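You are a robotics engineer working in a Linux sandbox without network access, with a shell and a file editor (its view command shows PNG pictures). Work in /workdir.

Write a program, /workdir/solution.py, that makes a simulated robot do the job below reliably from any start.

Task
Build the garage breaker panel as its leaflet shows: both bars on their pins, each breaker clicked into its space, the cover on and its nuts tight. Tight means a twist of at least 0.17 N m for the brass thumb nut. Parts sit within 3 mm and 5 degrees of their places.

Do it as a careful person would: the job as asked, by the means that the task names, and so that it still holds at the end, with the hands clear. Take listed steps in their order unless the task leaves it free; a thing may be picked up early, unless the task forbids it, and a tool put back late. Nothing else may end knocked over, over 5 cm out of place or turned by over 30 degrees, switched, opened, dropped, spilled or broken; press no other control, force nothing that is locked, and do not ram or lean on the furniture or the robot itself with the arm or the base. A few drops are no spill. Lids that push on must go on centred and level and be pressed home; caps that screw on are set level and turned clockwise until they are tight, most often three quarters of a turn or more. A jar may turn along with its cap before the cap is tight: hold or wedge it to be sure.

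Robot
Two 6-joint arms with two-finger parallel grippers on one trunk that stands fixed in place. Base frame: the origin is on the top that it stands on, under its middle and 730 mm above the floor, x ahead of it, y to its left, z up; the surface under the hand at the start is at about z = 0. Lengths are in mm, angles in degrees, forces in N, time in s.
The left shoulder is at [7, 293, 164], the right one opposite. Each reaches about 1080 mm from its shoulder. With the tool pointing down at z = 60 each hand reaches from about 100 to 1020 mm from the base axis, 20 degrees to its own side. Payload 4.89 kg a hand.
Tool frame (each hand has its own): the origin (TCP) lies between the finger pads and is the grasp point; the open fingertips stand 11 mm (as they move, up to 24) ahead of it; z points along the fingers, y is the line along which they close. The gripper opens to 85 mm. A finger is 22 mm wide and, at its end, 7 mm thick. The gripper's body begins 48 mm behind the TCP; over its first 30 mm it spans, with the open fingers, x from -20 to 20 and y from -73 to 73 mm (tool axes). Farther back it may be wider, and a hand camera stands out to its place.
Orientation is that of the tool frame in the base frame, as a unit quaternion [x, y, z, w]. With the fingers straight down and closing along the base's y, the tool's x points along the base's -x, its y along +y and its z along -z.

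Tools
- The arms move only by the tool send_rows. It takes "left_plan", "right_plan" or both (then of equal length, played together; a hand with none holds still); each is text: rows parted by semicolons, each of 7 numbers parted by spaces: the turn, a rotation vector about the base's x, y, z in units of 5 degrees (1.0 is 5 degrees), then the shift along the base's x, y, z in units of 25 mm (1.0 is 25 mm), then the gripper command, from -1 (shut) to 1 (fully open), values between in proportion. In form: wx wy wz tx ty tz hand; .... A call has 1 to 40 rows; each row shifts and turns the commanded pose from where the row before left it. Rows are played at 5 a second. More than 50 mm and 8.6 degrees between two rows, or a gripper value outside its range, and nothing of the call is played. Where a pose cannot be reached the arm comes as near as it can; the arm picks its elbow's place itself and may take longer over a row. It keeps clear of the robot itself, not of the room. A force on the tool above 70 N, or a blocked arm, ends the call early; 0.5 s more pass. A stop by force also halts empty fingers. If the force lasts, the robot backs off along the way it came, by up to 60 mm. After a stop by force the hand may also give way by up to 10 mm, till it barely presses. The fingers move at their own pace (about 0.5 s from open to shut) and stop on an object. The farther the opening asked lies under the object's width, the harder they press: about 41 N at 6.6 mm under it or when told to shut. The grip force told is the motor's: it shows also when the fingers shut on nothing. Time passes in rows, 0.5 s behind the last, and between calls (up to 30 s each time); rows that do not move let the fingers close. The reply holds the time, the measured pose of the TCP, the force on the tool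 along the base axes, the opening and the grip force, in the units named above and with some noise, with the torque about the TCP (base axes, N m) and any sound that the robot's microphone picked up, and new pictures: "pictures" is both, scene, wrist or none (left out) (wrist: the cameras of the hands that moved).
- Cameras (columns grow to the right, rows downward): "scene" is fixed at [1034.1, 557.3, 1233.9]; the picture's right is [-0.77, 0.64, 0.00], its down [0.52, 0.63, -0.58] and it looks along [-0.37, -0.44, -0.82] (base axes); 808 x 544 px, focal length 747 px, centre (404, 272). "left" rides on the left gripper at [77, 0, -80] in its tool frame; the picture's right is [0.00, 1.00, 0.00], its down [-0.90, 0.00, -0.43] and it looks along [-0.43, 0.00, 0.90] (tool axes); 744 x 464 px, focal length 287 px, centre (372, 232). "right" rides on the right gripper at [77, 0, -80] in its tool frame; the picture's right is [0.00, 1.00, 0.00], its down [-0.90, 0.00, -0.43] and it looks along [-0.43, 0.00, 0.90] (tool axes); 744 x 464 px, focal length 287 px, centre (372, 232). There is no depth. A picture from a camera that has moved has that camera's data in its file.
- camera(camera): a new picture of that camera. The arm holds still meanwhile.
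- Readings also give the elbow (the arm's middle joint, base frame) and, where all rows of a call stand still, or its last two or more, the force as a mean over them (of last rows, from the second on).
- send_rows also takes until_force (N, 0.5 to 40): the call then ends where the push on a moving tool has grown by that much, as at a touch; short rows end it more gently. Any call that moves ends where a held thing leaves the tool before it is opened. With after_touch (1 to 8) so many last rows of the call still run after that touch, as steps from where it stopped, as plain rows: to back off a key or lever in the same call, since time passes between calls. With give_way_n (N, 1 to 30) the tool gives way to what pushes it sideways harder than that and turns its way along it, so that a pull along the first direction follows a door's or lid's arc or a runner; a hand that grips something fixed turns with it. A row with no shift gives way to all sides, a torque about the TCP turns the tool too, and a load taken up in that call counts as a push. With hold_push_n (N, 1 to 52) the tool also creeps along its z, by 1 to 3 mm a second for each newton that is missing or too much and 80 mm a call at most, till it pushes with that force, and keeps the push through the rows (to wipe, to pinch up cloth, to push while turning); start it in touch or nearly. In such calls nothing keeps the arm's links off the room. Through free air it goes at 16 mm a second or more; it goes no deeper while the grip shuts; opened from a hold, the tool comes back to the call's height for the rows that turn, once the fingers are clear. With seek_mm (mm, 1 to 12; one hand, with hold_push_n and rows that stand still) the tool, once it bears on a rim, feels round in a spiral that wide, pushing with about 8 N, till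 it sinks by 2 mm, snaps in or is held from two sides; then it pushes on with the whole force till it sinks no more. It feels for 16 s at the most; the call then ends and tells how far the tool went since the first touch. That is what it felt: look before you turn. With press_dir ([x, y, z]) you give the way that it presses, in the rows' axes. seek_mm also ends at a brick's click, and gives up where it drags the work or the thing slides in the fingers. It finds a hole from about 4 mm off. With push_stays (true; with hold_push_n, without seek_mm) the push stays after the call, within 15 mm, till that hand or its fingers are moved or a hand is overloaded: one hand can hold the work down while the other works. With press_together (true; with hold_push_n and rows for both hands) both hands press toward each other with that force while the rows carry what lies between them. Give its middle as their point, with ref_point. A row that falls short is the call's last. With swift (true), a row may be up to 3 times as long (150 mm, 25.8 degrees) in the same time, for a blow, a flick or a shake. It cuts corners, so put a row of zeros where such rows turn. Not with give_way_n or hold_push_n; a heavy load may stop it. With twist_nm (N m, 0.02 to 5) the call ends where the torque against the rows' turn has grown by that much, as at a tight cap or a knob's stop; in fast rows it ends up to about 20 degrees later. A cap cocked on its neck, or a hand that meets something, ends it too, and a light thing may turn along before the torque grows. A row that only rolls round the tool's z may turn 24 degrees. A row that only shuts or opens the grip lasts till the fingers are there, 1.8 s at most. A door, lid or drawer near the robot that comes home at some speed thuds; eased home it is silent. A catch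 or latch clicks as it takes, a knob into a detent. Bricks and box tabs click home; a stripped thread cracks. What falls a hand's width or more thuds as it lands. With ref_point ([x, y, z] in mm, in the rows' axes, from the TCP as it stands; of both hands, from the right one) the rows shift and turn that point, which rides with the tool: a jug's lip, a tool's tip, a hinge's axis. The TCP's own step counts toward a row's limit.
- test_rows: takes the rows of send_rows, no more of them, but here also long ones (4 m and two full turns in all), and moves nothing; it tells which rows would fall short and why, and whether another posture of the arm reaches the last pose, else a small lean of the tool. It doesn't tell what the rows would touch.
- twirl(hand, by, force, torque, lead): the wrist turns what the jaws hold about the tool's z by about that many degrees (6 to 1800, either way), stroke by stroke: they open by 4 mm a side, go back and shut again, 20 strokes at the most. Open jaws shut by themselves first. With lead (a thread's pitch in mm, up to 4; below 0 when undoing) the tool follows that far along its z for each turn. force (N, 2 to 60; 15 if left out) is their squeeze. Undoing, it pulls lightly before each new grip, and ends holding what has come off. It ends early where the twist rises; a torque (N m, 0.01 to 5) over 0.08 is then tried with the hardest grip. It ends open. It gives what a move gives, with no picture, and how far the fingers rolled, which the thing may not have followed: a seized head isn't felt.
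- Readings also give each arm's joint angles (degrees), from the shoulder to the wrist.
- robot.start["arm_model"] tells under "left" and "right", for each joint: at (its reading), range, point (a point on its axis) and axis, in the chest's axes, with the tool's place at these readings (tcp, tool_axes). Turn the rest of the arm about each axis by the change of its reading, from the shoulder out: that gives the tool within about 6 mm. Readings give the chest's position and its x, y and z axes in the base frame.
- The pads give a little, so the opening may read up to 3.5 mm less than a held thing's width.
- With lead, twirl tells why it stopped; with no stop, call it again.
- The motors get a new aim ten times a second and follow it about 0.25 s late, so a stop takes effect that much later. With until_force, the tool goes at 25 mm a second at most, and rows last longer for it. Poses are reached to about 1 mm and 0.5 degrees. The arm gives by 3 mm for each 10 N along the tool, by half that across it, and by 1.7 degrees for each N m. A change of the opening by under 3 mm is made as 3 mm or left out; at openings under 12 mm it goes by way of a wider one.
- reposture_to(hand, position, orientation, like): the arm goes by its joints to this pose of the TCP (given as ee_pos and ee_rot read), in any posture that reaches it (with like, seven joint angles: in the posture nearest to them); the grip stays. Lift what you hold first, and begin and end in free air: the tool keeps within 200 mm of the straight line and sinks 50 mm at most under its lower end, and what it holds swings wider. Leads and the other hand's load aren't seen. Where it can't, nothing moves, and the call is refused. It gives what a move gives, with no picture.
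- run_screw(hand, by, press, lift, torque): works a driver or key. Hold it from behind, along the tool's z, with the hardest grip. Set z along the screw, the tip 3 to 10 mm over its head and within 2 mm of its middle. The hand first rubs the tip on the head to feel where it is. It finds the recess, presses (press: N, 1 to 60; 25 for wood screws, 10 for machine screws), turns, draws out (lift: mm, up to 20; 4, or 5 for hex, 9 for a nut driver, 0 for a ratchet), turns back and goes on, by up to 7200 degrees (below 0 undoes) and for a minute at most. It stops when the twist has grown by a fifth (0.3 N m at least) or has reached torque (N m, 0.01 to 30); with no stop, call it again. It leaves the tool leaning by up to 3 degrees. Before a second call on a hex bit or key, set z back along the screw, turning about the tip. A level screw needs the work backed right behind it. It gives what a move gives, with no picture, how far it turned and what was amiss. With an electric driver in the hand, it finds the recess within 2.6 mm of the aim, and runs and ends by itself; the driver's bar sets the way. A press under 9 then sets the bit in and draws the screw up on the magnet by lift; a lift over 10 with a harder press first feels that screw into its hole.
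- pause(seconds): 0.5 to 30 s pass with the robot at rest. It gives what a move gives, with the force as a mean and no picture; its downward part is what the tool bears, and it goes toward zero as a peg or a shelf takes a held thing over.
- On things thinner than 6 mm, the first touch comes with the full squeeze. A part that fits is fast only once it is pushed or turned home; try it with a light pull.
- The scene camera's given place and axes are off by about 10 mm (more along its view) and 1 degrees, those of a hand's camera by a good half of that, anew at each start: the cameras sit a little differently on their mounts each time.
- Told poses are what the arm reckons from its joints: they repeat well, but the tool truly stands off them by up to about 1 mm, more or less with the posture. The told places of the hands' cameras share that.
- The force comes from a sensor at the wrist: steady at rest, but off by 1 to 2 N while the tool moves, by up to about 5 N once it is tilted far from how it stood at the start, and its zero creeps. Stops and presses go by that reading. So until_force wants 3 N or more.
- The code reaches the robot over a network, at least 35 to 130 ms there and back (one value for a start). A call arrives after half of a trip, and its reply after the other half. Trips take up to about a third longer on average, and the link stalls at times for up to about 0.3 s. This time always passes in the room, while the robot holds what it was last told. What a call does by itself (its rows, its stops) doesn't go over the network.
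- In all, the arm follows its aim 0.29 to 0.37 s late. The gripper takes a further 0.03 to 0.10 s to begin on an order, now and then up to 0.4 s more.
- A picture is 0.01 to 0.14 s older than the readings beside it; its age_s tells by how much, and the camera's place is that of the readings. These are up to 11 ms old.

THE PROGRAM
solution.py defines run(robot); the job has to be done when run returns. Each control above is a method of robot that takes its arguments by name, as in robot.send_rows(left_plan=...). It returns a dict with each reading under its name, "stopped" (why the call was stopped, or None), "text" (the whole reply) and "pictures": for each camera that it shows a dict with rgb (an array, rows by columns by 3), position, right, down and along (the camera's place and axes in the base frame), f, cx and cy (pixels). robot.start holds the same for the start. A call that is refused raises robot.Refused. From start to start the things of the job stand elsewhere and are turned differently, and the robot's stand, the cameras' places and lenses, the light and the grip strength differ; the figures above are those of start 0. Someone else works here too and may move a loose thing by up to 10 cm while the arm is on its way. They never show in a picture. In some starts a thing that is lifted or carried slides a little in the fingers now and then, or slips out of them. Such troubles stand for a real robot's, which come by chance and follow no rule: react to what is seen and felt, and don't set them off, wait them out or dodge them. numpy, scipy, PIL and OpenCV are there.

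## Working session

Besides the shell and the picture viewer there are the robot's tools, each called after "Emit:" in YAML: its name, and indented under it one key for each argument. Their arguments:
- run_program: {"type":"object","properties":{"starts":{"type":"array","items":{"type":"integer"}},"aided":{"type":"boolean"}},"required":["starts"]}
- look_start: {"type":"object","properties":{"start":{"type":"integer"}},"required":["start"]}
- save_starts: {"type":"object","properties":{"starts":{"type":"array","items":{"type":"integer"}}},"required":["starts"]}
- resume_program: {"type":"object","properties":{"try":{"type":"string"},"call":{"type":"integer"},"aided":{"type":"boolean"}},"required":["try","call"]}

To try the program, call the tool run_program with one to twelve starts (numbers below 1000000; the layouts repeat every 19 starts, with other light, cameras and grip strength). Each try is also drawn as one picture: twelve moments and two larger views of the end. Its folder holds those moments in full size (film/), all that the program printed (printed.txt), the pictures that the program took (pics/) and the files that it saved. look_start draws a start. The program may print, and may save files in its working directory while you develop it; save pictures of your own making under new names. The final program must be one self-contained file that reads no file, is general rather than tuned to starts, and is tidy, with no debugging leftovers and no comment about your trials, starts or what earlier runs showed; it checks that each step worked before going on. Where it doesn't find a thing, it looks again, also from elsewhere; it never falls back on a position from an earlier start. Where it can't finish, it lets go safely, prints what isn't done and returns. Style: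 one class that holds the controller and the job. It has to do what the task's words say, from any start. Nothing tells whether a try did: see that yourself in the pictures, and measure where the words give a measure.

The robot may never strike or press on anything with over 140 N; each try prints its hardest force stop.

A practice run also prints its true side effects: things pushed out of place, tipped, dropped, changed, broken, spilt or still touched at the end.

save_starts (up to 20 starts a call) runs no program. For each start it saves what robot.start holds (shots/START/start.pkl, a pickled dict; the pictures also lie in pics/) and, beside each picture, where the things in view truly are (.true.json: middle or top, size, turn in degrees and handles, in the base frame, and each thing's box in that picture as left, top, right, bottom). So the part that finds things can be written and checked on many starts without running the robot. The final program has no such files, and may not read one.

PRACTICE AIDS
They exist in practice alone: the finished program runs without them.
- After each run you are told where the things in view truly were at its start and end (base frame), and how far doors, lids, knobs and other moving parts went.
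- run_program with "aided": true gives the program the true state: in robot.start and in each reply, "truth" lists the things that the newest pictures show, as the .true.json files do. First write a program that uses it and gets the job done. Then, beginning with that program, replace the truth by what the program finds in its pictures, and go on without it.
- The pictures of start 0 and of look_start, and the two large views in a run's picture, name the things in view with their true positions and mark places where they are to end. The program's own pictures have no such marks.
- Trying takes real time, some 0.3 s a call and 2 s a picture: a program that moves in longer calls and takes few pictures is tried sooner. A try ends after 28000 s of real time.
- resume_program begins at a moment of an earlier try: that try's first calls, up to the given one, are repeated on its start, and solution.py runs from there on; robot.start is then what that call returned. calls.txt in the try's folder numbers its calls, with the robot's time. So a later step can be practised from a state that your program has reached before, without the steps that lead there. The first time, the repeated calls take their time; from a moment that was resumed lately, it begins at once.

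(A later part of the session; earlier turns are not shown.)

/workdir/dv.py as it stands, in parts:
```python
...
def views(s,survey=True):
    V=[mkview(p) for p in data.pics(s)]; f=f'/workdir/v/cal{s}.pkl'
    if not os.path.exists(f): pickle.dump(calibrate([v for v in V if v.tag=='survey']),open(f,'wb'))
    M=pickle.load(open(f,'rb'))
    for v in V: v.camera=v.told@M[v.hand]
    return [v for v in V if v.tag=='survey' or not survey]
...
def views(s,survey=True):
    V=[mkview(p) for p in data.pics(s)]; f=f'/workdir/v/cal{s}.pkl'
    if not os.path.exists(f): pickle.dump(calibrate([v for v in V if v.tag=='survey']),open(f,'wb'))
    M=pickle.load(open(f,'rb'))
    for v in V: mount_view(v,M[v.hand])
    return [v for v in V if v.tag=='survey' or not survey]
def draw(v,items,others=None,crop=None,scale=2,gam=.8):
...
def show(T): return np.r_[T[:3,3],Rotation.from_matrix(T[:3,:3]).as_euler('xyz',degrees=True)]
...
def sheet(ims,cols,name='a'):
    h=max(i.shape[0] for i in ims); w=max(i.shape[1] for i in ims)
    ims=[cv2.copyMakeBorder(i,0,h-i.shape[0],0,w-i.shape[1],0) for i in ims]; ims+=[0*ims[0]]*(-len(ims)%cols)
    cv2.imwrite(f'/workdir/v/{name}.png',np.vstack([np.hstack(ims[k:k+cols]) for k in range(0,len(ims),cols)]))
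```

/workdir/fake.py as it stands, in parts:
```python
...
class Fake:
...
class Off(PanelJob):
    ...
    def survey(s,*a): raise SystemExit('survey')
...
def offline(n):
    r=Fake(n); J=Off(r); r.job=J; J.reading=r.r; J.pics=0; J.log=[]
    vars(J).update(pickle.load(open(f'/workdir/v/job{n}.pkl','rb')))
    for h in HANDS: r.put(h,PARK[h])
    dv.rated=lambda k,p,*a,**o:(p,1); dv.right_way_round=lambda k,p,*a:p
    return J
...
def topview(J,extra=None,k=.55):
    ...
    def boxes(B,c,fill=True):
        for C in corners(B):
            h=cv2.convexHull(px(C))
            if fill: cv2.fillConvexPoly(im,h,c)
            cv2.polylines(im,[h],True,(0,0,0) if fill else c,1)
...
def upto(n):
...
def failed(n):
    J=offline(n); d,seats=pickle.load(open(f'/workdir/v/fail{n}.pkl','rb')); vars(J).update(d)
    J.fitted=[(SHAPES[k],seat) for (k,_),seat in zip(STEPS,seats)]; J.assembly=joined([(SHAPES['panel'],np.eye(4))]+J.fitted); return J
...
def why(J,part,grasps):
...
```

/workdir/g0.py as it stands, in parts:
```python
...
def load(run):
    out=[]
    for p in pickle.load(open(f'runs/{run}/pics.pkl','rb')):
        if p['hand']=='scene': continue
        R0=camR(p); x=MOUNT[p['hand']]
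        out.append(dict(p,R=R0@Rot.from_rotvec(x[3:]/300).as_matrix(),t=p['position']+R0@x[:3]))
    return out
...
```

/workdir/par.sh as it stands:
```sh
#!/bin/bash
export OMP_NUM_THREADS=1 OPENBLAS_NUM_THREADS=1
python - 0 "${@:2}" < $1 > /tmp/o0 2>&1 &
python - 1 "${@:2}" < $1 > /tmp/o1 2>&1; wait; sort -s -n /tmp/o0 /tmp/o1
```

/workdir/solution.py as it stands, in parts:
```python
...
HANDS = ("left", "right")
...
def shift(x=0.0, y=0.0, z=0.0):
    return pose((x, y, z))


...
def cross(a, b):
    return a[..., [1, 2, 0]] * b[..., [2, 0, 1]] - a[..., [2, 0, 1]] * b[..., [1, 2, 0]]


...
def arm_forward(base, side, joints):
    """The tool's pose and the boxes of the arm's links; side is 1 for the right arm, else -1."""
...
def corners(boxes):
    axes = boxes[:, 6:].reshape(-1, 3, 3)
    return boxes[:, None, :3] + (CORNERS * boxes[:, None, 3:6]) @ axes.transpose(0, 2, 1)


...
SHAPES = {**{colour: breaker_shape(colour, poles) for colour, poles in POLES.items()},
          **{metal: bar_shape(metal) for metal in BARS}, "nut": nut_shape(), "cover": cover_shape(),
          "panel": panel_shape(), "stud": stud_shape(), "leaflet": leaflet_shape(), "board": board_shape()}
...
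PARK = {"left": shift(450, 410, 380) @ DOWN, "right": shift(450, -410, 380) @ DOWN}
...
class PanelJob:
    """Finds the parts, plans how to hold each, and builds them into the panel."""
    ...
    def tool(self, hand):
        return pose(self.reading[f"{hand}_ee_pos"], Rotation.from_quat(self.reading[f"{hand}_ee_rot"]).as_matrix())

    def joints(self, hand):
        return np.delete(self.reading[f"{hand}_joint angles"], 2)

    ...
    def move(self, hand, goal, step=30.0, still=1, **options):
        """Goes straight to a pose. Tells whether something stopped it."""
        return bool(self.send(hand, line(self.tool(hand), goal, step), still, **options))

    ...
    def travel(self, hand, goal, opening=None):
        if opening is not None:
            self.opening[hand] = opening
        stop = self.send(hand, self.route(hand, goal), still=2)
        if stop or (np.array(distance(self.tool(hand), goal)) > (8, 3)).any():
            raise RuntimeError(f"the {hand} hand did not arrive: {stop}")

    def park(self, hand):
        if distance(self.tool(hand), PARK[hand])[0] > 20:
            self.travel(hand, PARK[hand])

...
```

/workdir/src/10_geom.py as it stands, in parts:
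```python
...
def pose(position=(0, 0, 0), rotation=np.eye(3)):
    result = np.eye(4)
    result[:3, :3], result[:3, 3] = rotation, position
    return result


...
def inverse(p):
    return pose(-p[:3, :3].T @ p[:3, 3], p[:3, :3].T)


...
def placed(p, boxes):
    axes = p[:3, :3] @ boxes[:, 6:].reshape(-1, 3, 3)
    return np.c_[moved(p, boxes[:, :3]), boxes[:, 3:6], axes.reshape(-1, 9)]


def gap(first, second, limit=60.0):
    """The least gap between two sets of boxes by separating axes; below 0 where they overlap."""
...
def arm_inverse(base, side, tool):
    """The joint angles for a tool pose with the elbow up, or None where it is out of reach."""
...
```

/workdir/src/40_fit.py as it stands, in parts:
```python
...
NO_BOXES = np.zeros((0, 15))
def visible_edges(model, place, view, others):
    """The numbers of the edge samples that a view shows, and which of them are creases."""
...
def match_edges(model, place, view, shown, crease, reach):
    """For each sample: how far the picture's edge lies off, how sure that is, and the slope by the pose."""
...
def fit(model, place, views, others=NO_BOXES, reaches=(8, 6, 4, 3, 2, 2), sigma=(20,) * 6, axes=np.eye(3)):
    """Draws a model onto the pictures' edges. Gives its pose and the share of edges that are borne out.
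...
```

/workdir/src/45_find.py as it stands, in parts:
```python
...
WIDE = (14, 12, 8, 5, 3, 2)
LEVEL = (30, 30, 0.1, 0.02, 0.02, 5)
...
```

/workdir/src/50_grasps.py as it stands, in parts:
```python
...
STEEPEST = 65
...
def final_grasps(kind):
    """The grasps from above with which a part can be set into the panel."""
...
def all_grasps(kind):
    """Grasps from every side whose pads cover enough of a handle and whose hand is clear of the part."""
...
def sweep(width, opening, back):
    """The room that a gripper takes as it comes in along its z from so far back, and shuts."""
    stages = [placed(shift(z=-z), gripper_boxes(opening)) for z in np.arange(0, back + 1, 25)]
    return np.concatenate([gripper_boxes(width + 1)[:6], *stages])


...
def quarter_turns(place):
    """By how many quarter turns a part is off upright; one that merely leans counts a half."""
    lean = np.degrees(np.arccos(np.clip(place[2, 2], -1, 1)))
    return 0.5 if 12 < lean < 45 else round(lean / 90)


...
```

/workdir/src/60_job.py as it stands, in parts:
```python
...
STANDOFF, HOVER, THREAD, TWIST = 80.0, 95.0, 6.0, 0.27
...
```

View /workdir/shots/8/pics/000_scene.png

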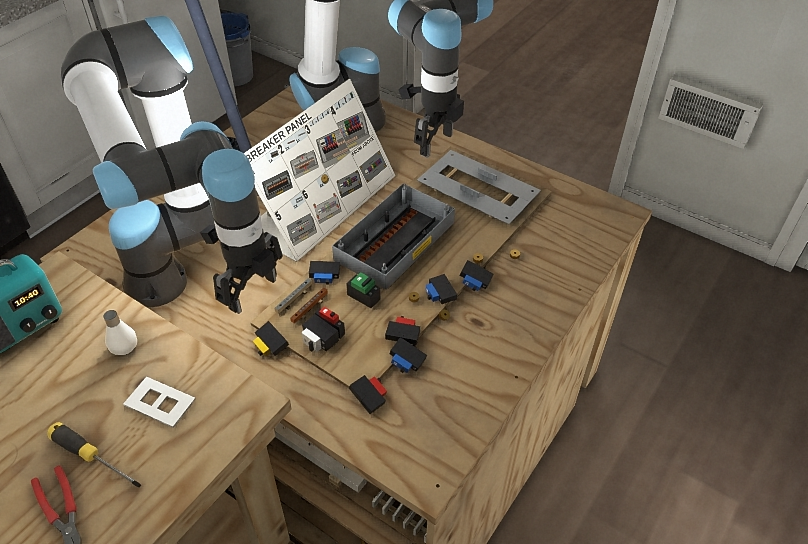

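```bash
cd /workdir
cat src/*.py > solution.py && cat >> solution.py <<'E'

import pickle,glob,re
def point_gap(points,boxes):
    local=np.einsum("ijk,jkl->ijl",points[:,None]-boxes[:,:3],boxes[:,6:].reshape(-1,3,3))
    return np.linalg.norm(np.maximum(abs(local)-boxes[:,3:6],0),axis=-1).min()
def run(robot):
    J=PanelJob(robot)
    s=[n for n in range(19) if np.allclose(pickle.load(open(f'/workdir/shots/{n}/start.pkl','rb'))['left_ee_pos'],robot.start['left_ee_pos'],atol=1.5)][0]
    for hand in sorted(HANDS, key=lambda h: -abs(J.tool(h)[1, 3])):
        J.move(hand, shift(z=PARK[hand][2, 3] - J.tool(hand)[2, 3]) @ J.tool(hand)); J.park(hand)
    vars(J).update(pickle.load(open(f'/workdir/v/job{s}.pkl','rb'))); L=J.room[:1]; R=[]
    for hand in HANDS:
        base,side=J.arms[hand]
        def posture(pan,lift):
            c=(130+242-base[2]-425*np.cos(np.radians(lift)))/392; a=np.degrees(np.arccos(c))
            return np.array([pan,lift,a-lift,a,90,-pan*1.0])
        def axis(q):
            b=arm_forward(base,side,q)[1][0]; return b[:3]+np.linspace(-1,1,60)[:,None]*b[5]*b[6:].reshape(3,3)[:,2]
        C=corners(L)[0]; C=C[C[:,2]>200]; corner=C[np.argmax(-side*C[:,1])]
        pans=np.arange(-10,45,.25); off=[]
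        for pan in pans:
            a=np.radians(pan); out=np.array([np.cos(a),side*np.sin(a),0]); inward=side*cross(Z,out); off.append((corner-base)@inward-138)
        for want in (-25,0,12,24,34):
            k=np.argmin(abs(np.array(off)-want)); pan=pans[k]
            if abs(off[k]-want)>2: continue
            lifts=[l for l in np.arange(15,62,.35) if point_gap(axis(posture(pan,l)),L)<56]
            if not lifts or lifts[0]<16: continue
            try: J.travel(hand,arm_forward(base,side,posture(pan,lifts[0]-8))[0])
            except RuntimeError as e: print(hand,want,e); continue
            J.move(hand,arm_forward(base,side,posture(pan,lifts[0]))[0]); hit=None
            for l in lifts:
                J.move(hand,arm_forward(base,side,posture(pan,l))[0],still=0)
                hit=re.search('leant on something, up to \d+ N',J.reading['text'])
                if hit or J.reading['stopped']: break
            q=J.joints(hand); print(hand,'corner off %.0f'%off[k],q[:2],'dist %.1f'%point_gap(axis(q),L),hit and hit[0][-5:]); R.append((hand,q,bool(hit)))
            J.move(hand,arm_forward(base,side,posture(pan,lifts[0]-8))[0])
        J.park(hand)
    pickle.dump(R,open('probe.pkl','wb'))
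E
python -c "import ast;ast.parse(open('/workdir/solution.py').read())"; cat > /tmp/t.py <<'E'
from fake import *
for n in range(19):
    J=offline(n); C=corners(J.room[:1])[0]; C=C[C[:,2]>200]; print(n,C[np.argmax(C[:,1])].round(),C[np.argmin(C[:,1])].round())
r=Fake(8); J=offline(8); base,side=J.arms['left']
for pan,lift in((10,40),(20,55)):
    a=np.degrees(np.arccos((130+242-base[2]-425*np.cos(np.radians(lift)))/392)); print(show(arm_forward(base,side,[pan,lift,a-lift,a,90,-pan])[0]),show(arm_forward(base,side,[pan,lift,a-lift,a,90,pan])[0]))
E
python - < /tmp/t.py
```

```text
0 [186. 291. 262.] [ 107. -125.  264.]
1 [170. 106. 264.] [ 231. -313.  262.]
2 [154. 229. 264.] [ 189. -193.  262.]
3 [198. 349. 262.] [126. -69. 264.]
4 [156. 168. 262.] [ 153. -256.  264.]
5 [275. 197. 262.] [ 197. -220.  264.]
6 [749. 135. 264.] [ 750. -289.  262.]
7 [212. 325. 262.] [177. -97. 264.]
8 [153. 244. 262.] [ 152. -180.  264.]
9 [268. 178. 262.] [ 209. -242.  264.]
10 [209. 271. 264.] [ 256. -151.  262.]
11 [148. 241. 264.] [ 164. -183.  262.]
12 [162. 239. 262.] [ 135. -184.  264.]
13 [170. 217. 264.] [ 176. -207.  262.]
14 [108. 165. 264.] [ 169. -255.  262.]
15 [161. 221. 264.] [ 180. -202.  262.]
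16 [168. 327. 262.] [144. -96. 264.]
17 [230. 269. 262.] [ 193. -153.  264.]
18 [162. 249. 262.] [ 138. -174.  264.]
[772.62 158.4  130.   180.     0.   160.  ] [ 772.62  158.4   130.   -180.      0.   -180.  ]
[ 802.21    7.4   130.   -180.      0.    140.  ] [ 802.21    7.4   130.   -180.      0.   -180.  ]<unknown>:1761: SyntaxWarning: invalid escape sequence '\d'
```

Emit:
run_program:
  starts: [8,7,1,4]

```text
start 8: the program ran to its end; ended at 199 s after 197 calls; force stops 0; side effects: none; picture: runs/012_start8/film.png
truly, at the start (base frame, mm): garage breaker panel middle [461.0, 35.0, 47.0], turned 89.0 degrees; neutral bar middle [379.0, -268.0, 26.0], turned 89.0 degrees; ground bar middle [428.0, -269.0, 26.0], turned 89.0 degrees; panel cover middle [529.0, 339.0, 34.0], turned 179.0 degrees; white double breaker middle [505.0, -334.0, 31.0], turned -114.0 degrees; blue breaker middle [389.0, -166.0, 21.0], turned -87.0 degrees; red breaker middle [692.0, -376.0, 19.0], turned -2.0 degrees; blue breaker middle [701.0, -261.0, 18.0], turned -1.0 degrees; yellow breaker middle [416.0, -403.0, 17.0], turned -92.0 degrees; green double breaker middle [511.0, -165.0, 45.0], turned 89.0 degrees; red breaker middle [508.0, -289.0, 45.0], turned 88.0 degrees; blue breaker middle [652.0, -51.0, 21.0], turned -126.0 degrees; red breaker middle [651.0, -196.0, 21.0], turned 142.0 degrees; blue breaker middle [701.0, 37.0, 19.0], turned -1.0 degrees; brass thumb nut middle [615.0, -102.0, 19.0], turned 139.0 degrees; brass thumb nut middle [673.0, 99.0, 19.0], turned 139.0 degrees
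truly, at the end (base frame, mm): garage breaker panel middle [461.0, 35.0, 47.0], turned 89.0 degrees; neutral bar middle [379.0, -268.0, 26.0], turned 89.0 degrees; ground bar middle [428.0, -269.0, 26.0], turned 89.0 degrees; panel cover middle [529.0, 339.0, 34.0], turned 179.0 degrees; white double breaker middle [505.0, -334.0, 31.0], turned -114.0 degrees; blue breaker middle [389.0, -166.0, 21.0], turned -87.0 degrees; red breaker middle [692.0, -376.0, 19.0], turned -2.0 degrees; blue breaker middle [701.0, -261.0, 18.0], turned -1.0 degrees; yellow breaker middle [416.0, -403.0, 17.0], turned -92.0 degrees; green double breaker middle [511.0, -165.0, 45.0], turned 89.0 degrees; red breaker middle [508.0, -289.0, 45.0], turned 88.0 degrees; blue breaker middle [652.0, -51.0, 21.0], turned -126.0 degrees; red breaker middle [651.0, -196.0, 21.0], turned 142.0 degrees; blue breaker middle [701.0, 37.0, 19.0], turned -1.0 degrees; brass thumb nut middle [615.0, -102.0, 19.0], turned 139.0 degrees; brass thumb nut middle [673.0, 99.0, 19.0], turned 139.0 degrees
solution.py:1761: SyntaxWarning: invalid escape sequence '\d'
  hit=re.search('leant on something, up to \d+ N',J.reading['text'])
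left corner off -25 [27.6 46.8] dist 46.8 o 7 N
left corner off -0 [18.2 40.1] dist 46.4 o 4 N
left corner off 12 [13.3 36.1] dist 49.5 o 9 N
left corner off 24 [ 7.4 31.6] dist 52.4 o 8 N
left corner off 34 [ 2.3 62.3] dist 33.3 None
right corner off -25 [43.  57.5] dist 45.9 o 8 N
right corner off -0 [36.8 53.8] dist 47.7  11 N
right corner off 12 [33.4 52.4] dist 49.8 o 5 N
right corner off 24 [30.  51.9] dist 50.7 o 6 N
right corner off 34 [27.4 51.9] dist 51.9 o 7 N

start 7: the program ran to its end; ended at 19 s after 9 calls; force stops 0; side effects: none; picture: runs/012_start7/film.png
truly, at the start (base frame, mm): garage breaker panel middle [475.0, 10.0, 47.0], turned 90.0 degrees; neutral bar middle [400.0, -295.0, 26.0], turned 90.0 degrees; ground bar middle [450.0, -295.0, 26.0], turned 90.0 degrees; panel cover middle [535.0, 315.0, 34.0], turned 180.0 degrees; white double breaker middle [643.0, -251.0, 45.0], turned 90.0 degrees; blue breaker middle [530.0, -423.0, 19.0], turned -90.0 degrees; red breaker middle [727.0, -118.0, 17.0], turned 0.0 degrees; blue breaker middle [668.0, -331.0, 21.0], turned 127.0 degrees; yellow breaker middle [650.0, -425.0, 18.0], turned -90.0 degrees; green double breaker middle [533.0, -249.0, 31.0], turned -91.0 degrees; red breaker middle [519.0, -352.0, 21.0], turned 140.0 degrees; blue breaker middle [616.0, -2.0, 21.0], turned -106.0 degrees; red breaker middle [643.0, -375.0, 45.0], turned 90.0 degrees; blue breaker middle [595.0, -154.0, 21.0], turned -154.0 degrees; brass thumb nut middle [714.0, -264.0, 9.0], turned 165.0 degrees; brass thumb nut middle [646.0, 127.0, 19.0], turned -141.0 degrees
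truly, at the end (base frame, mm): garage breaker panel middle [475.0, 10.0, 47.0], turned 90.0 degrees; neutral bar middle [400.0, -295.0, 26.0], turned 90.0 degrees; ground bar middle [450.0, -295.0, 26.0], turned 90.0 degrees; panel cover middle [535.0, 315.0, 34.0], turned 180.0 degrees; white double breaker middle [643.0, -251.0, 45.0], turned 90.0 degrees; blue breaker middle [530.0, -423.0, 19.0], turned -90.0 degrees; red breaker middle [727.0, -118.0, 17.0], turned 0.0 degrees; blue breaker middle [668.0, -331.0, 21.0], turned 127.0 degrees; yellow breaker middle [650.0, -425.0, 18.0], turned -90.0 degrees; green double breaker middle [533.0, -249.0, 31.0], turned -91.0 degrees; red breaker middle [519.0, -352.0, 21.0], turned 140.0 degrees; blue breaker middle [616.0, -2.0, 21.0], turned -106.0 degrees; red breaker middle [643.0, -375.0, 45.0], turned 90.0 degrees; blue breaker middle [595.0, -154.0, 21.0], turned -154.0 degrees; brass thumb nut middle [714.0, -264.0, 9.0], turned 165.0 degrees; brass thumb nut middle [646.0, 127.0, 19.0], turned -141.0 degrees
solution.py:1761: SyntaxWarning: invalid escape sequence '\d'
  hit=re.search('leant on something, up to \d+ N',J.reading['text'])
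left corner off -25 [-7.1 33.9] dist 55.7 o 9 N

start 1: the program ran to its end; ended at 50 s after 31 calls; force stops 0; side effects: none; picture: runs/012_start1/film.png
truly, at the start (base frame, mm): garage breaker panel middle [526.0, -31.0, 47.0], turned 91.0 degrees; neutral bar middle [459.0, -338.0, 26.0], turned 91.0 degrees; ground bar middle [509.0, -337.0, 26.0], turned 91.0 degrees; panel cover middle [578.0, 275.0, 34.0], turned -179.0 degrees; white double breaker middle [769.0, -277.0, 30.0], turned 1.0 degrees; blue breaker middle [587.0, -291.0, 45.0], turned 91.0 degrees; red breaker middle [663.0, -105.0, 21.0], turned 59.0 degrees; blue breaker middle [663.0, -399.0, 21.0], turned 105.0 degrees; yellow breaker middle [543.0, -461.0, 19.0], turned -89.0 degrees; green double breaker middle [586.0, -229.0, 45.0], turned 91.0 degrees; red breaker middle [568.0, -342.0, 21.0], turned 87.0 degrees; blue breaker middle [767.0, 100.0, 19.0], turned 1.0 degrees; red breaker middle [758.0, -465.0, 17.0], turned -89.0 degrees; blue breaker middle [685.0, -272.0, 21.0], turned -42.0 degrees; brass thumb nut middle [769.0, 5.0, 7.0], turned 51.0 degrees; brass thumb nut middle [770.0, -141.0, 9.0], turned 99.0 degrees
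truly, at the end (base frame, mm): garage breaker panel middle [526.0, -31.0, 47.0], turned 91.0 degrees; neutral bar middle [459.0, -338.0, 26.0], turned 91.0 degrees; ground bar middle [509.0, -337.0, 26.0], turned 91.0 degrees; panel cover middle [578.0, 275.0, 34.0], turned -179.0 degrees; white double breaker middle [769.0, -277.0, 30.0], turned 1.0 degrees; blue breaker middle [587.0, -291.0, 45.0], turned 91.0 degrees; red breaker middle [663.0, -105.0, 21.0], turned 59.0 degrees; blue breaker middle [663.0, -399.0, 21.0], turned 105.0 degrees; yellow breaker middle [543.0, -461.0, 19.0], turned -89.0 degrees; green double breaker middle [586.0, -229.0, 45.0], turned 91.0 degrees; red breaker middle [568.0, -342.0, 21.0], turned 87.0 degrees; blue breaker middle [767.0, 100.0, 19.0], turned 1.0 degrees; red breaker middle [758.0, -465.0, 17.0], turned -89.0 degrees; blue breaker middle [685.0, -272.0, 21.0], turned -42.0 degrees; brass thumb nut middle [769.0, 5.0, 7.0], turned 51.0 degrees; brass thumb nut middle [770.0, -141.0, 9.0], turned 99.0 degrees
solution.py:1761: SyntaxWarning: invalid escape sequence '\d'
  hit=re.search('leant on something, up to \d+ N',J.reading['text'])
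left corner off 13 [43.7 61.9] dist 52.9 None
left corner off 24 [41.4 61.8] dist 54.7 None
right corner off -25 [-2.  45.2] dist 44.7 o 6 N

start 4: the program ran to its end; ended at 367 s after 374 calls; force stops 0; side effects: none; picture: runs/012_start4/film.png
truly, at the start (base frame, mm): garage breaker panel middle [469.0, -43.0, 47.0], turned 89.0 degrees; neutral bar middle [388.0, -346.0, 26.0], turned 89.0 degrees; ground bar middle [438.0, -347.0, 26.0], turned 89.0 degrees; panel cover middle [536.0, 261.0, 34.0], turned 179.0 degrees; white double breaker middle [632.0, -335.0, 31.0], turned -30.0 degrees; blue breaker middle [524.0, -349.0, 21.0], turned 145.0 degrees; red breaker middle [687.0, -53.0, 21.0], turned -50.0 degrees; blue breaker middle [631.0, -430.0, 21.0], turned -147.0 degrees; yellow breaker middle [408.0, -475.0, 18.0], turned -91.0 degrees; green double breaker middle [520.0, -243.0, 45.0], turned 89.0 degrees; red breaker middle [549.0, -460.0, 21.0], turned -110.0 degrees; blue breaker middle [586.0, -173.0, 45.0], turned 1.0 degrees; red breaker middle [708.0, -353.0, 18.0], turned -3.0 degrees; blue breaker middle [623.0, -218.0, 21.0], turned 134.0 degrees; brass thumb nut middle [655.0, -121.0, 19.0], turned 141.0 degrees; brass thumb nut middle [599.0, 24.0, 19.0], turned -3.0 degrees
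truly, at the end (base frame, mm): garage breaker panel middle [469.0, -43.0, 47.0], turned 89.0 degrees; neutral bar middle [388.0, -346.0, 26.0], turned 89.0 degrees; ground bar middle [438.0, -347.0, 26.0], turned 89.0 degrees; panel cover middle [536.0, 261.0, 34.0], turned 179.0 degrees; white double breaker middle [632.0, -335.0, 31.0], turned -30.0 degrees; blue breaker middle [524.0, -349.0, 21.0], turned 145.0 degrees; red breaker middle [687.0, -53.0, 21.0], turned -50.0 degrees; blue breaker middle [631.0, -430.0, 21.0], turned -147.0 degrees; yellow breaker middle [408.0, -475.0, 18.0], turned -91.0 degrees; green double breaker middle [520.0, -243.0, 45.0], turned 89.0 degrees; red breaker middle [549.0, -460.0, 21.0], turned -110.0 degrees; blue breaker middle [586.0, -173.0, 45.0], turned 1.0 degrees; red breaker middle [708.0, -353.0, 18.0], turned -3.0 degrees; blue breaker middle [623.0, -218.0, 21.0], turned 134.0 degrees; brass thumb nut middle [655.0, -121.0, 19.0], turned 141.0 degrees; brass thumb nut middle [599.0, 24.0, 19.0], turned -3.0 degrees
solution.py:1761: SyntaxWarning: invalid escape sequence '\d'
  hit=re.search('leant on something, up to \d+ N',J.reading['text'])
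left corner off -25 [44.2 59.3] dist 47.3 o 9 N
left corner off 0 [38.3 56.5] dist 46.0 o 9 N
left corner off 12 [35.3 55.7] dist 46.3 o 6 N
left corner off 24 [32.1 56. ] dist 45.0  12 N
left corner off 34 [29.6 56.8] dist 44.8 o 8 N
right corner off -25 [23.7 44. ] dist 44.3  12 N
right corner off 0 [13.6 37.5] dist 40.6  10 N
right corner off 12 [ 8.1 35.8] dist 35.9 o 6 N
right corner off 24 [ 1.5 61.6] dist 23.4 None
right corner off 34 [-5.1 62. ] dist 35.9 None
```

```bash
cd /workdir && cat > /tmp/t.py <<'E'
from fake import *
ims=[]
for n in (8,4):
    J=offline(n); V=views(n); L=J.room[0]; P=pose(L[:3],L[6:].reshape(3,3))@inverse(pose(SHAPES['leaflet'].boxes[0,:3],SHAPES['leaflet'].boxes[0,6:].reshape(3,3)))
    V=sorted(V,key=lambda v:-len(visible_edges(SHAPES['leaflet'],P,v,NO_BOXES)[0]))
    ims+=[draw(v,[(SHAPES['leaflet'],P)],scale=1) for v in V[:2]]
    F=sorted(glob.glob(f'runs/012_start{n}/film/*'))
    ims.append(cv2.resize(cv2.imread(F[4]),(744,464)))
sheet([ims[k] for k in (0,3,1,4,2,5)],2)
E
python - < /tmp/t.py
```

```text
(no output)
```

View /workdir/v/a.png

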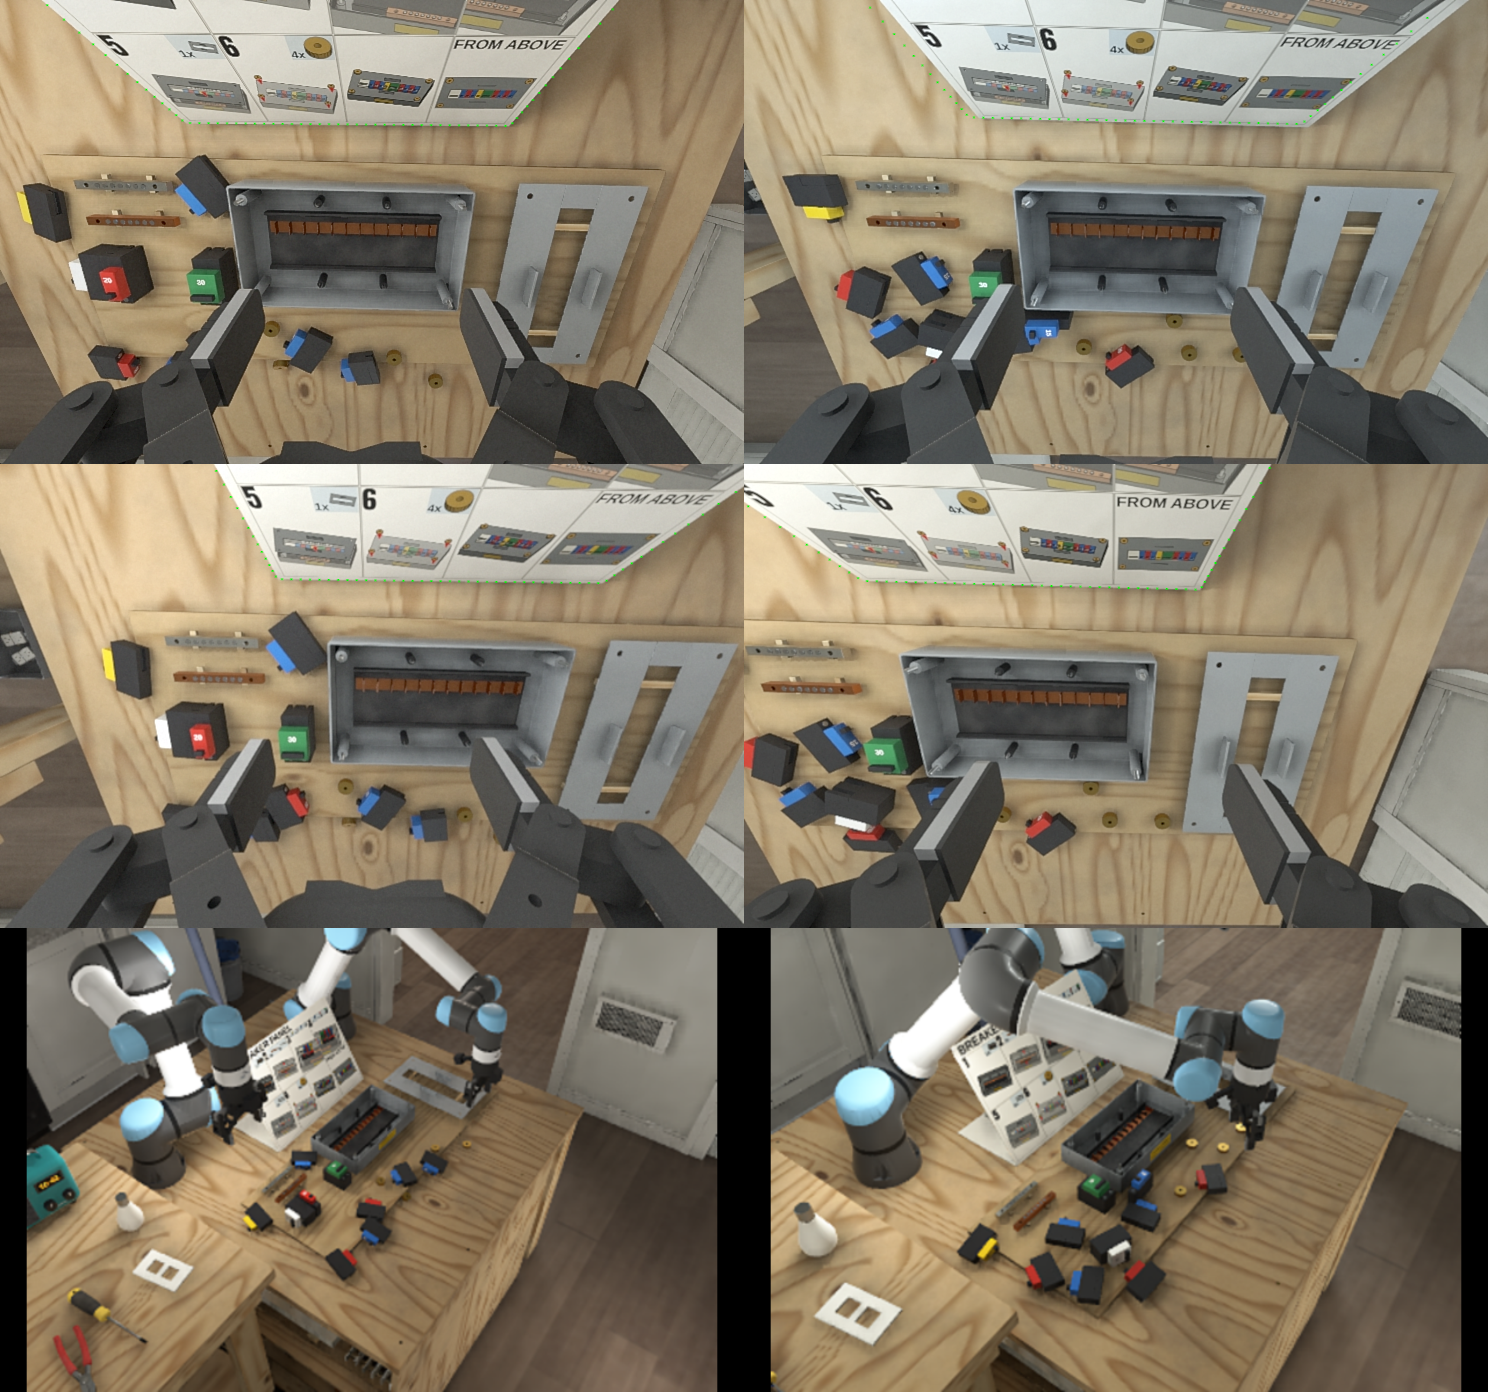

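```bash
cd /workdir && cat > /tmp/p.py <<'E'
from fake import *
import sys
for n in range(19)[int(sys.argv[1])::2]:
    J=offline(n); V=views(n); L=J.room[0]; P=pose(L[:3],L[6:].reshape(3,3))@inverse(pose(SHAPES['leaflet'].boxes[0,:3],SHAPES['leaflet'].boxes[0,6:].reshape(3,3)))
    m=SHAPES['leaflet']; out=[]
    for name,sel in (('left',m.edges[:,0]<-211),('right',m.edges[:,0]>211),('bottom',m.edges[:,2]<5),('top',m.edges[:,2]>260)):
        O=[];Z_=[]
        for v in V:
            i,c=visible_edges(m,P,v,NO_BOXES); k=sel[i]; i,c=i[k],c[k]
            if len(i):
                o,sc,Jm=match_edges(m,P,v,i,c,16); O+=list((o/np.linalg.norm(Jm[:,:3],axis=1))[sc>.3]); Z_+=list(m.edges[i,2][sc>.3])
        out.append('%s n%d %s zmax %d'%(name,len(O),np.percentile(O,(20,50,80)).round(1),max(Z_)) if O else name+' -')
    print(n,' | '.join(out))
E
./par.sh /tmp/p.py
```

```text
0 left n48 [-1.8 -1.5  0.2] zmax 123 | right n93 [-0.5 -0.1  0.8] zmax 196 | bottom n366 [-0.8 -0.2  0.6] zmax 4 | top -
1 left n96 [-2.9 -1.9  1.1] zmax 217 | right n100 [-0.4 -0.1  0.7] zmax 175 | bottom n362 [-0.2  0.1  0.2] zmax 4 | top -
2 left n97 [-1.4 -0.9 -0.1] zmax 185 | right n75 [-1.3 -0.7 -0.4] zmax 165 | bottom n357 [-0.3 -0.   0.4] zmax 4 | top -
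3 left n70 [-1.7 -1.1  0. ] zmax 144 | right n82 [-0.9 -0.6 -0. ] zmax 154 | bottom n362 [-0.2 -0.   0.2] zmax 4 | top -
4 left n73 [-9.7 -8.6  1.5] zmax 175 | right n84 [-0.2  0.2  9. ] zmax 154 | bottom n385 [-0.3  0.1  1.5] zmax 4 | top -
5 left n93 [-2.8 -1.9 -0.6] zmax 175 | right n168 [-0.4 -0.   0.3] zmax 258 | bottom n417 [-0.4  0.   0.3] zmax 4 | top n5 [2.5 2.6 2.7] zmax 263
6 left n167 [-0.8 -0.5  0.9] zmax 248 | right n148 [-2.6 -1.4 -0.8] zmax 258 | bottom n430 [-0.1  0.3  0.8] zmax 4 | top n9 [0.3 0.7 0.7] zmax 263
7 left n100 [-2.6 -0.9  0.3] zmax 175 | right n62 [-2.3 -1.1 -0. ] zmax 165 | bottom n312 [-0.2  0.   0.5] zmax 4 | top -
8 left n77 [-1.3 -0.9 -0.2] zmax 165 | right n81 [-1.4 -0.9 -0.1] zmax 175 | bottom n369 [-0.2  0.   0.3] zmax 4 | top -
9 left n102 [-2.6 -1.9 -0.3] zmax 196 | right n158 [-0.3  0.1  0.7] zmax 258 | bottom n409 [-0.3  0.1  0.3] zmax 4 | top n3 [2.2 2.2 2.4] zmax 263
10 left n157 [-0.9 -0.2  0.5] zmax 258 | right n89 [-1.4 -0.8 -0.3] zmax 206 | bottom n387 [-0.4  0.1  0.5] zmax 4 | top -
11 left n83 [-1.1 -0.7  0.2] zmax 165 | right n76 [-1.2 -0.7  0. ] zmax 165 | bottom n362 [-0.1  0.   0.2] zmax 4 | top -
12 left n70 [-1.6 -1.4  1. ] zmax 144 | right n91 [-0.6 -0.2  0. ] zmax 175 | bottom n374 [-0.1  0.   0.2] zmax 4 | top -
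13 left n94 [-0.9 -0.7  1.5] zmax 185 | right n87 [-1.6 -1.3 -0.1] zmax 165 | bottom n405 [-0.3  0.   0.3] zmax 4 | top -
14 left n95 [-0.6 -0.   3.5] zmax 175 | right n50 [-2.1 -2.  -0.9] zmax 123 | bottom n391 [-0.3  0.1  0.5] zmax 4 | top -
15 left n89 [-1.6 -1.5 -0.3] zmax 175 | right n81 [-1.  -0.7 -0.3] zmax 165 | bottom n367 [-0.1  0.1  0.2] zmax 4 | top -
16 left n88 [-1.2 -0.3  0.8] zmax 185 | right n72 [-1.4 -0.6  0. ] zmax 196 | bottom n366 [-4.  -0.1  1.1] zmax 4 | top -
17 left n97 [-2.  -1.4 -0.6] zmax 185 | right n118 [-0.5 -0.2  2.4] zmax 227 | bottom n366 [-0.3  0.1  0.4] zmax 4 | top -
18 left n65 [-0.8 -0.7  2.9] zmax 144 | right n83 [-1.  -0.4 -0. ] zmax 165 | bottom n372 [-0.5  0.1  0.3] zmax 4 | top -
```

```bash
cd /workdir && cat > /tmp/t.py <<'E'
from fake import *
n=4
J=offline(n); V=views(n); L=J.room[0]; P=pose(L[:3],L[6:].reshape(3,3))@inverse(pose(SHAPES['leaflet'].boxes[0,:3],SHAPES['leaflet'].boxes[0,6:].reshape(3,3)))
print(show(P))
V=sorted(V,key=lambda v:-len(visible_edges(SHAPES['leaflet'],P,v,NO_BOXES)[0]))
for v in V[:6]: print(v.hand,v.camera[:3,3])
ims=[draw(v,[(SHAPES['leaflet'],P)],scale=2)[:330] for v in V[:5]]
sheet(ims,1)
for sig in (LEVEL,(30,30,5,5,5,5)):
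  for dx in (-20,-10,0,10,20):
    T,q=fit(SHAPES['leaflet'],P@shift(dx),V,reaches=WIDE,sigma=sig); print(dx,show(T),q)
E
python - < /tmp/t.py
```

```text
[306.23 -45.69  -0.05  -0.    -0.    89.17]
right [311.44 -65.09 397.15]
left [309.78  59.39 390.63]
right [523.75  26.62 397.05]
right [ 627.96 -294.79  418.19]
right [ 368.23 -304.99  402.36]
left [623.58 289.77 412.81]
-20 [306.25 -45.74  -0.11  -0.    -0.    89.15] 0.5498635825836535
-10 [306.25 -45.74  -0.11  -0.    -0.    89.15] 0.5499878417944136
0 [306.25 -45.74  -0.11  -0.    -0.    89.15] 0.5499157103240513
10 [306.58 -33.53  -0.05   0.    -0.    89.14] 0.5381795158546241
20 [306.58 -33.53  -0.05   0.    -0.    89.14] 0.538069442009928
-20 [306.52 -44.79  -0.63  -4.82  -0.26  89.06] 0.5150919618584405
-10 [306.38 -42.16  -0.9   -3.87   0.02  89.18] 0.5228463875541339
0 [306.39 -42.11  -0.9   -3.87   0.02  89.18] 0.523200798732107
10 [306.37 -41.89  -0.94  -3.79   0.03  89.19] 0.5239099670913795
20 [306.37 -33.35  -0.52   0.53  -0.15  89.1 ] 0.5509190684858676
```

View /workdir/v/a.png

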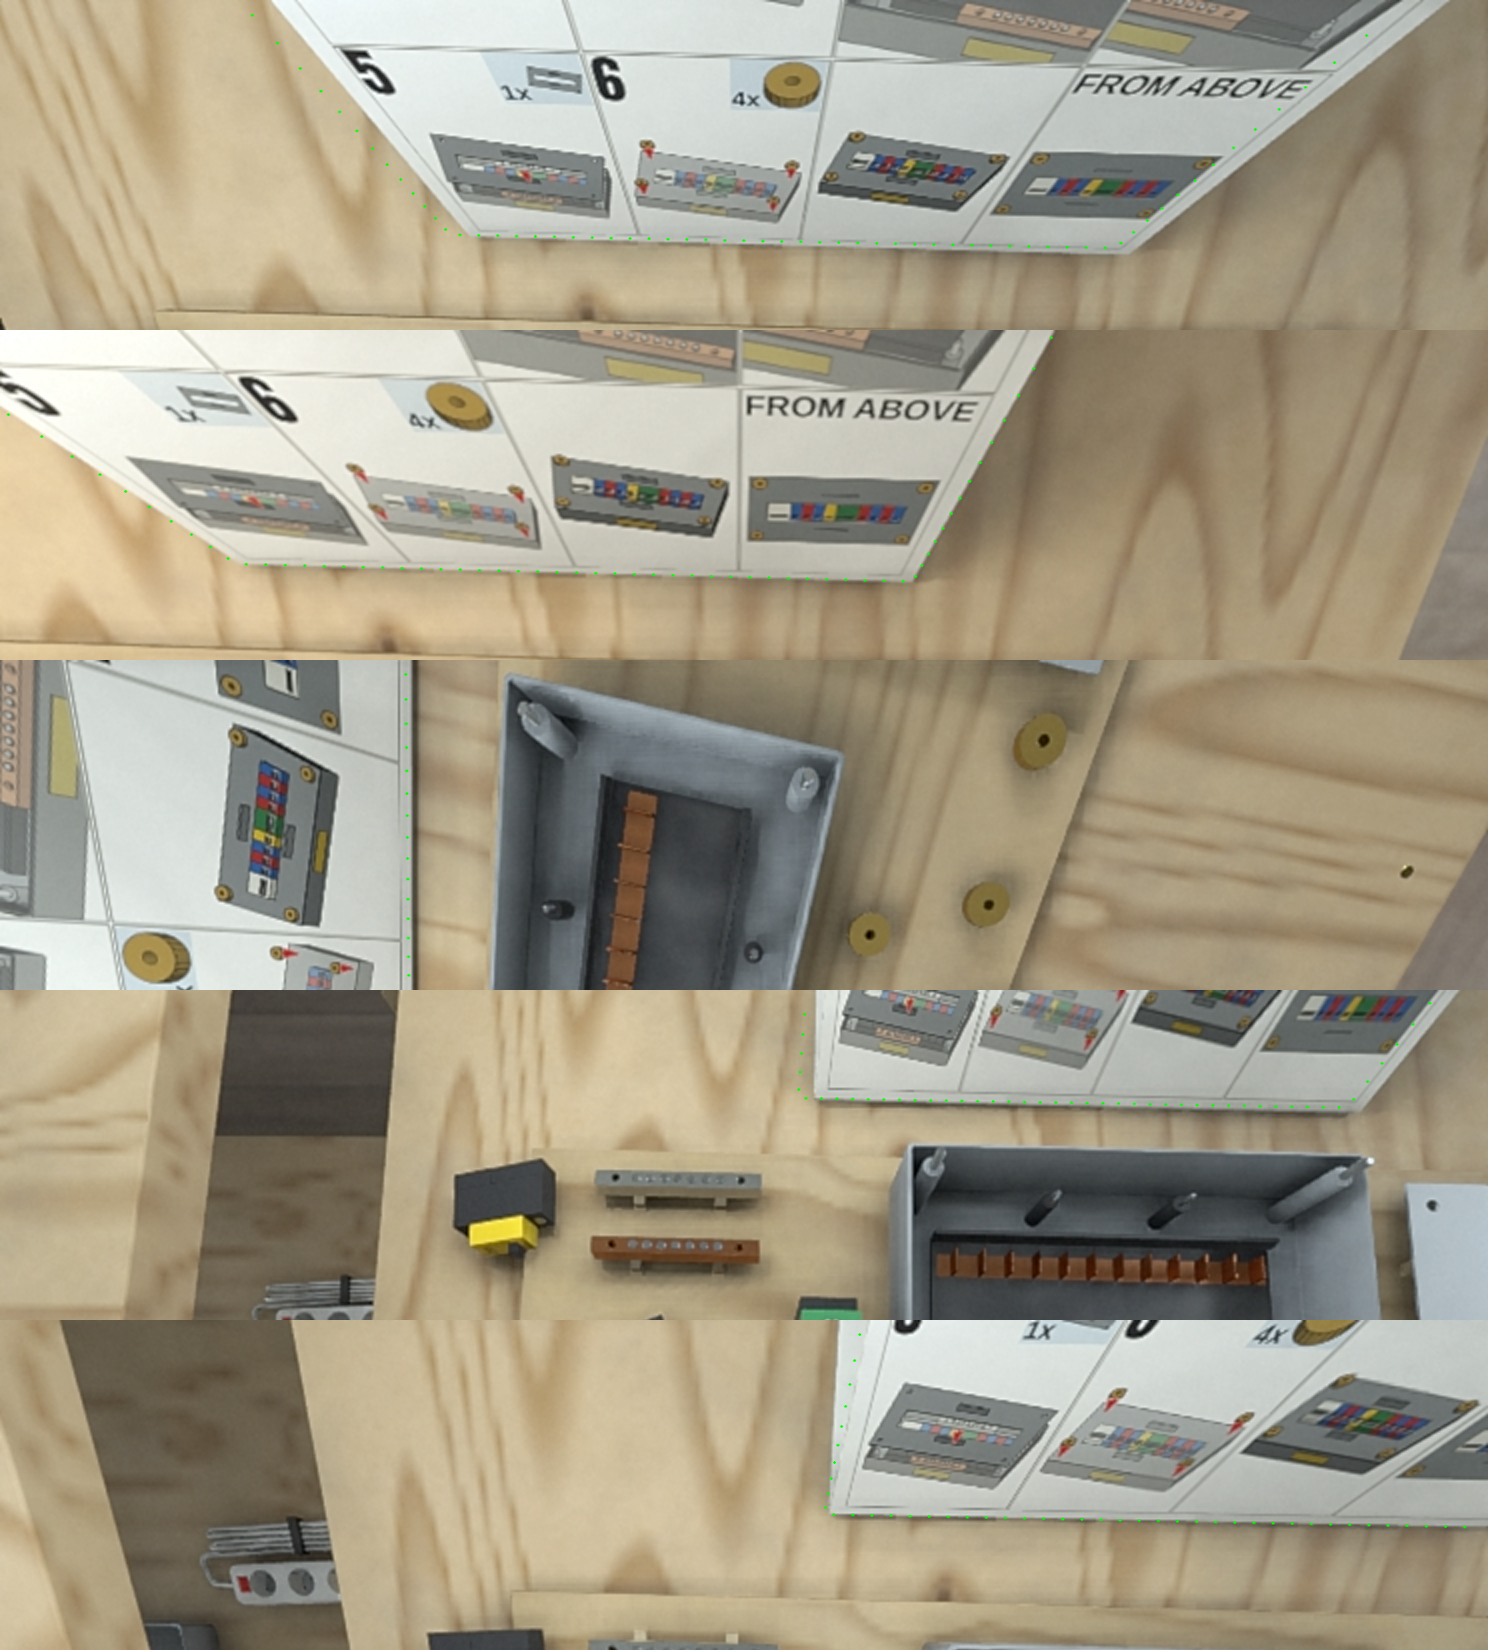

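```bash
cd /workdir
cat > /tmp/p.py <<'E'
from fake import *
import sys
def point_gap(points,boxes):
    local=np.einsum("ijk,jkl->ijl",points[:,None]-boxes[:,:3],boxes[:,6:].reshape(-1,3,3))
    return np.linalg.norm(np.maximum(abs(local)-boxes[:,3:6],0),axis=-1).min()
def clear(J,hand,T):
    q=arm_inverse(*J.arms[hand],T)
    if q is None: return -99
    links=arm_forward(*J.arms[hand],q)[1]; b=links[0]
    if gap(links[1:],J.room[:1],7)<6: return -98
    return point_gap(b[:3]+np.linspace(-1,1,60)[:,None]*b[5]*b[6:].reshape(3,3)[:,2],J.room[:1])-46
for n in range(19)[int(sys.argv[1])::2]:
    J=offline(n); out=[]
    for p in J.loose:
        res={}
        for g in (all_grasps(p.kind)+final_grasps(p.kind))[::1]:
            tool=p.place@g.tool; tilt=np.degrees(np.arccos(np.clip(-tool[2,2],-1,1)))
            if tilt>STEEPEST: continue
            key=0 if tilt<22 else 30 if tilt<50 else 60
            if res.get(key,(-99,))[0]>12: continue
            B=placed(tool,sweep(g.width,g.width+6,STANDOFF))
            if gap(B,J.ground,2)<=1.4: continue
            for h in HANDS:
                c=min(clear(J,h,t) for t in (tool,tool@shift(z=-STANDOFF)))
                res[key]=max(res.get(key,(-99,)),(round(c),h[0]))
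            if res.get(0,(-99,))[0]>12: break
        if res.get(0,(-99,))[0]<=12: out.append((p.kind,p.place[:2,3].round().tolist(),quarter_turns(p.place),res))
    print(n,out,flush=True)
E
time ./par.sh /tmp/p.py
```

```text
0 []
1 []
2 [('nut', [759.0, 93.0], 0, {60: (12, 'r'), 30: (14, 'r'), 0: (10, 'r')}), ('nut', [763.0, 203.0], 0.5, {60: (-99, 'r'), 30: (1, 'l'), 0: (5, 'l')})]
3 []
4 [('white', [601.0, -324.0], 1, {60: (16, 'r'), 30: (14, 'l'), 0: (10, 'r')}), ('blue', [660.0, -414.0], 1, {60: (25, 'r'), 30: (17, 'r'), 0: (3, 'r')}), ('red', [565.0, -431.0], 1, {60: (34, 'r'), 30: (27, 'r'), 0: (9, 'r')}), ('red', [740.0, -355.0], 1, {60: (13, 'r'), 30: (8, 'r'), 0: (-5, 'r')}), ('yellow', [375.0, -477.0], 1, {60: (45, 'r'), 30: (14, 'l'), 0: (9, 'r')})]
5 []
6 []
7 [('nut', [709.0, 164.0], 1, {60: (-99, 'r'), 30: (-45, 'l'), 0: (-14, 'l')})]
8 [('nut', [738.0, 176.0], 0, {60: (13, 'r'), 30: (6, 'r'), 0: (-2, 'l')})]
9 []
10 [('nut', [821.0, 164.0], 0, {60: (-99, 'r'), 30: (9, 'l'), 0: (5, 'l')})]
11 [('nut', [692.0, 199.0], 0, {60: (13, 'l'), 30: (14, 'r'), 0: (8, 'l')})]
12 [('nut', [737.0, 205.0], 0, {60: (13, 'l'), 30: (11, 'l'), 0: (7, 'l')}), ('nut', [721.0, 69.0], 0, {60: (-99, 'r'), 30: (13, 'l'), 0: (10, 'l')}), ('nut', [706.0, 122.0], 1, {60: (-99, 'r'), 30: (-29, 'l'), 0: (-4, 'r')})]
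13 []
14 [('blue', [682.0, -364.0], 1, {60: (22, 'r'), 30: (15, 'r'), 0: (5, 'r')}), ('red', [626.0, -441.0], 1, {60: (34, 'r'), 30: (17, 'r'), 0: (11, 'r')})]
15 []
16 []
17 []
18 []
real	0m19.773s
user	0m33.334s
sys	0m0.201s
```

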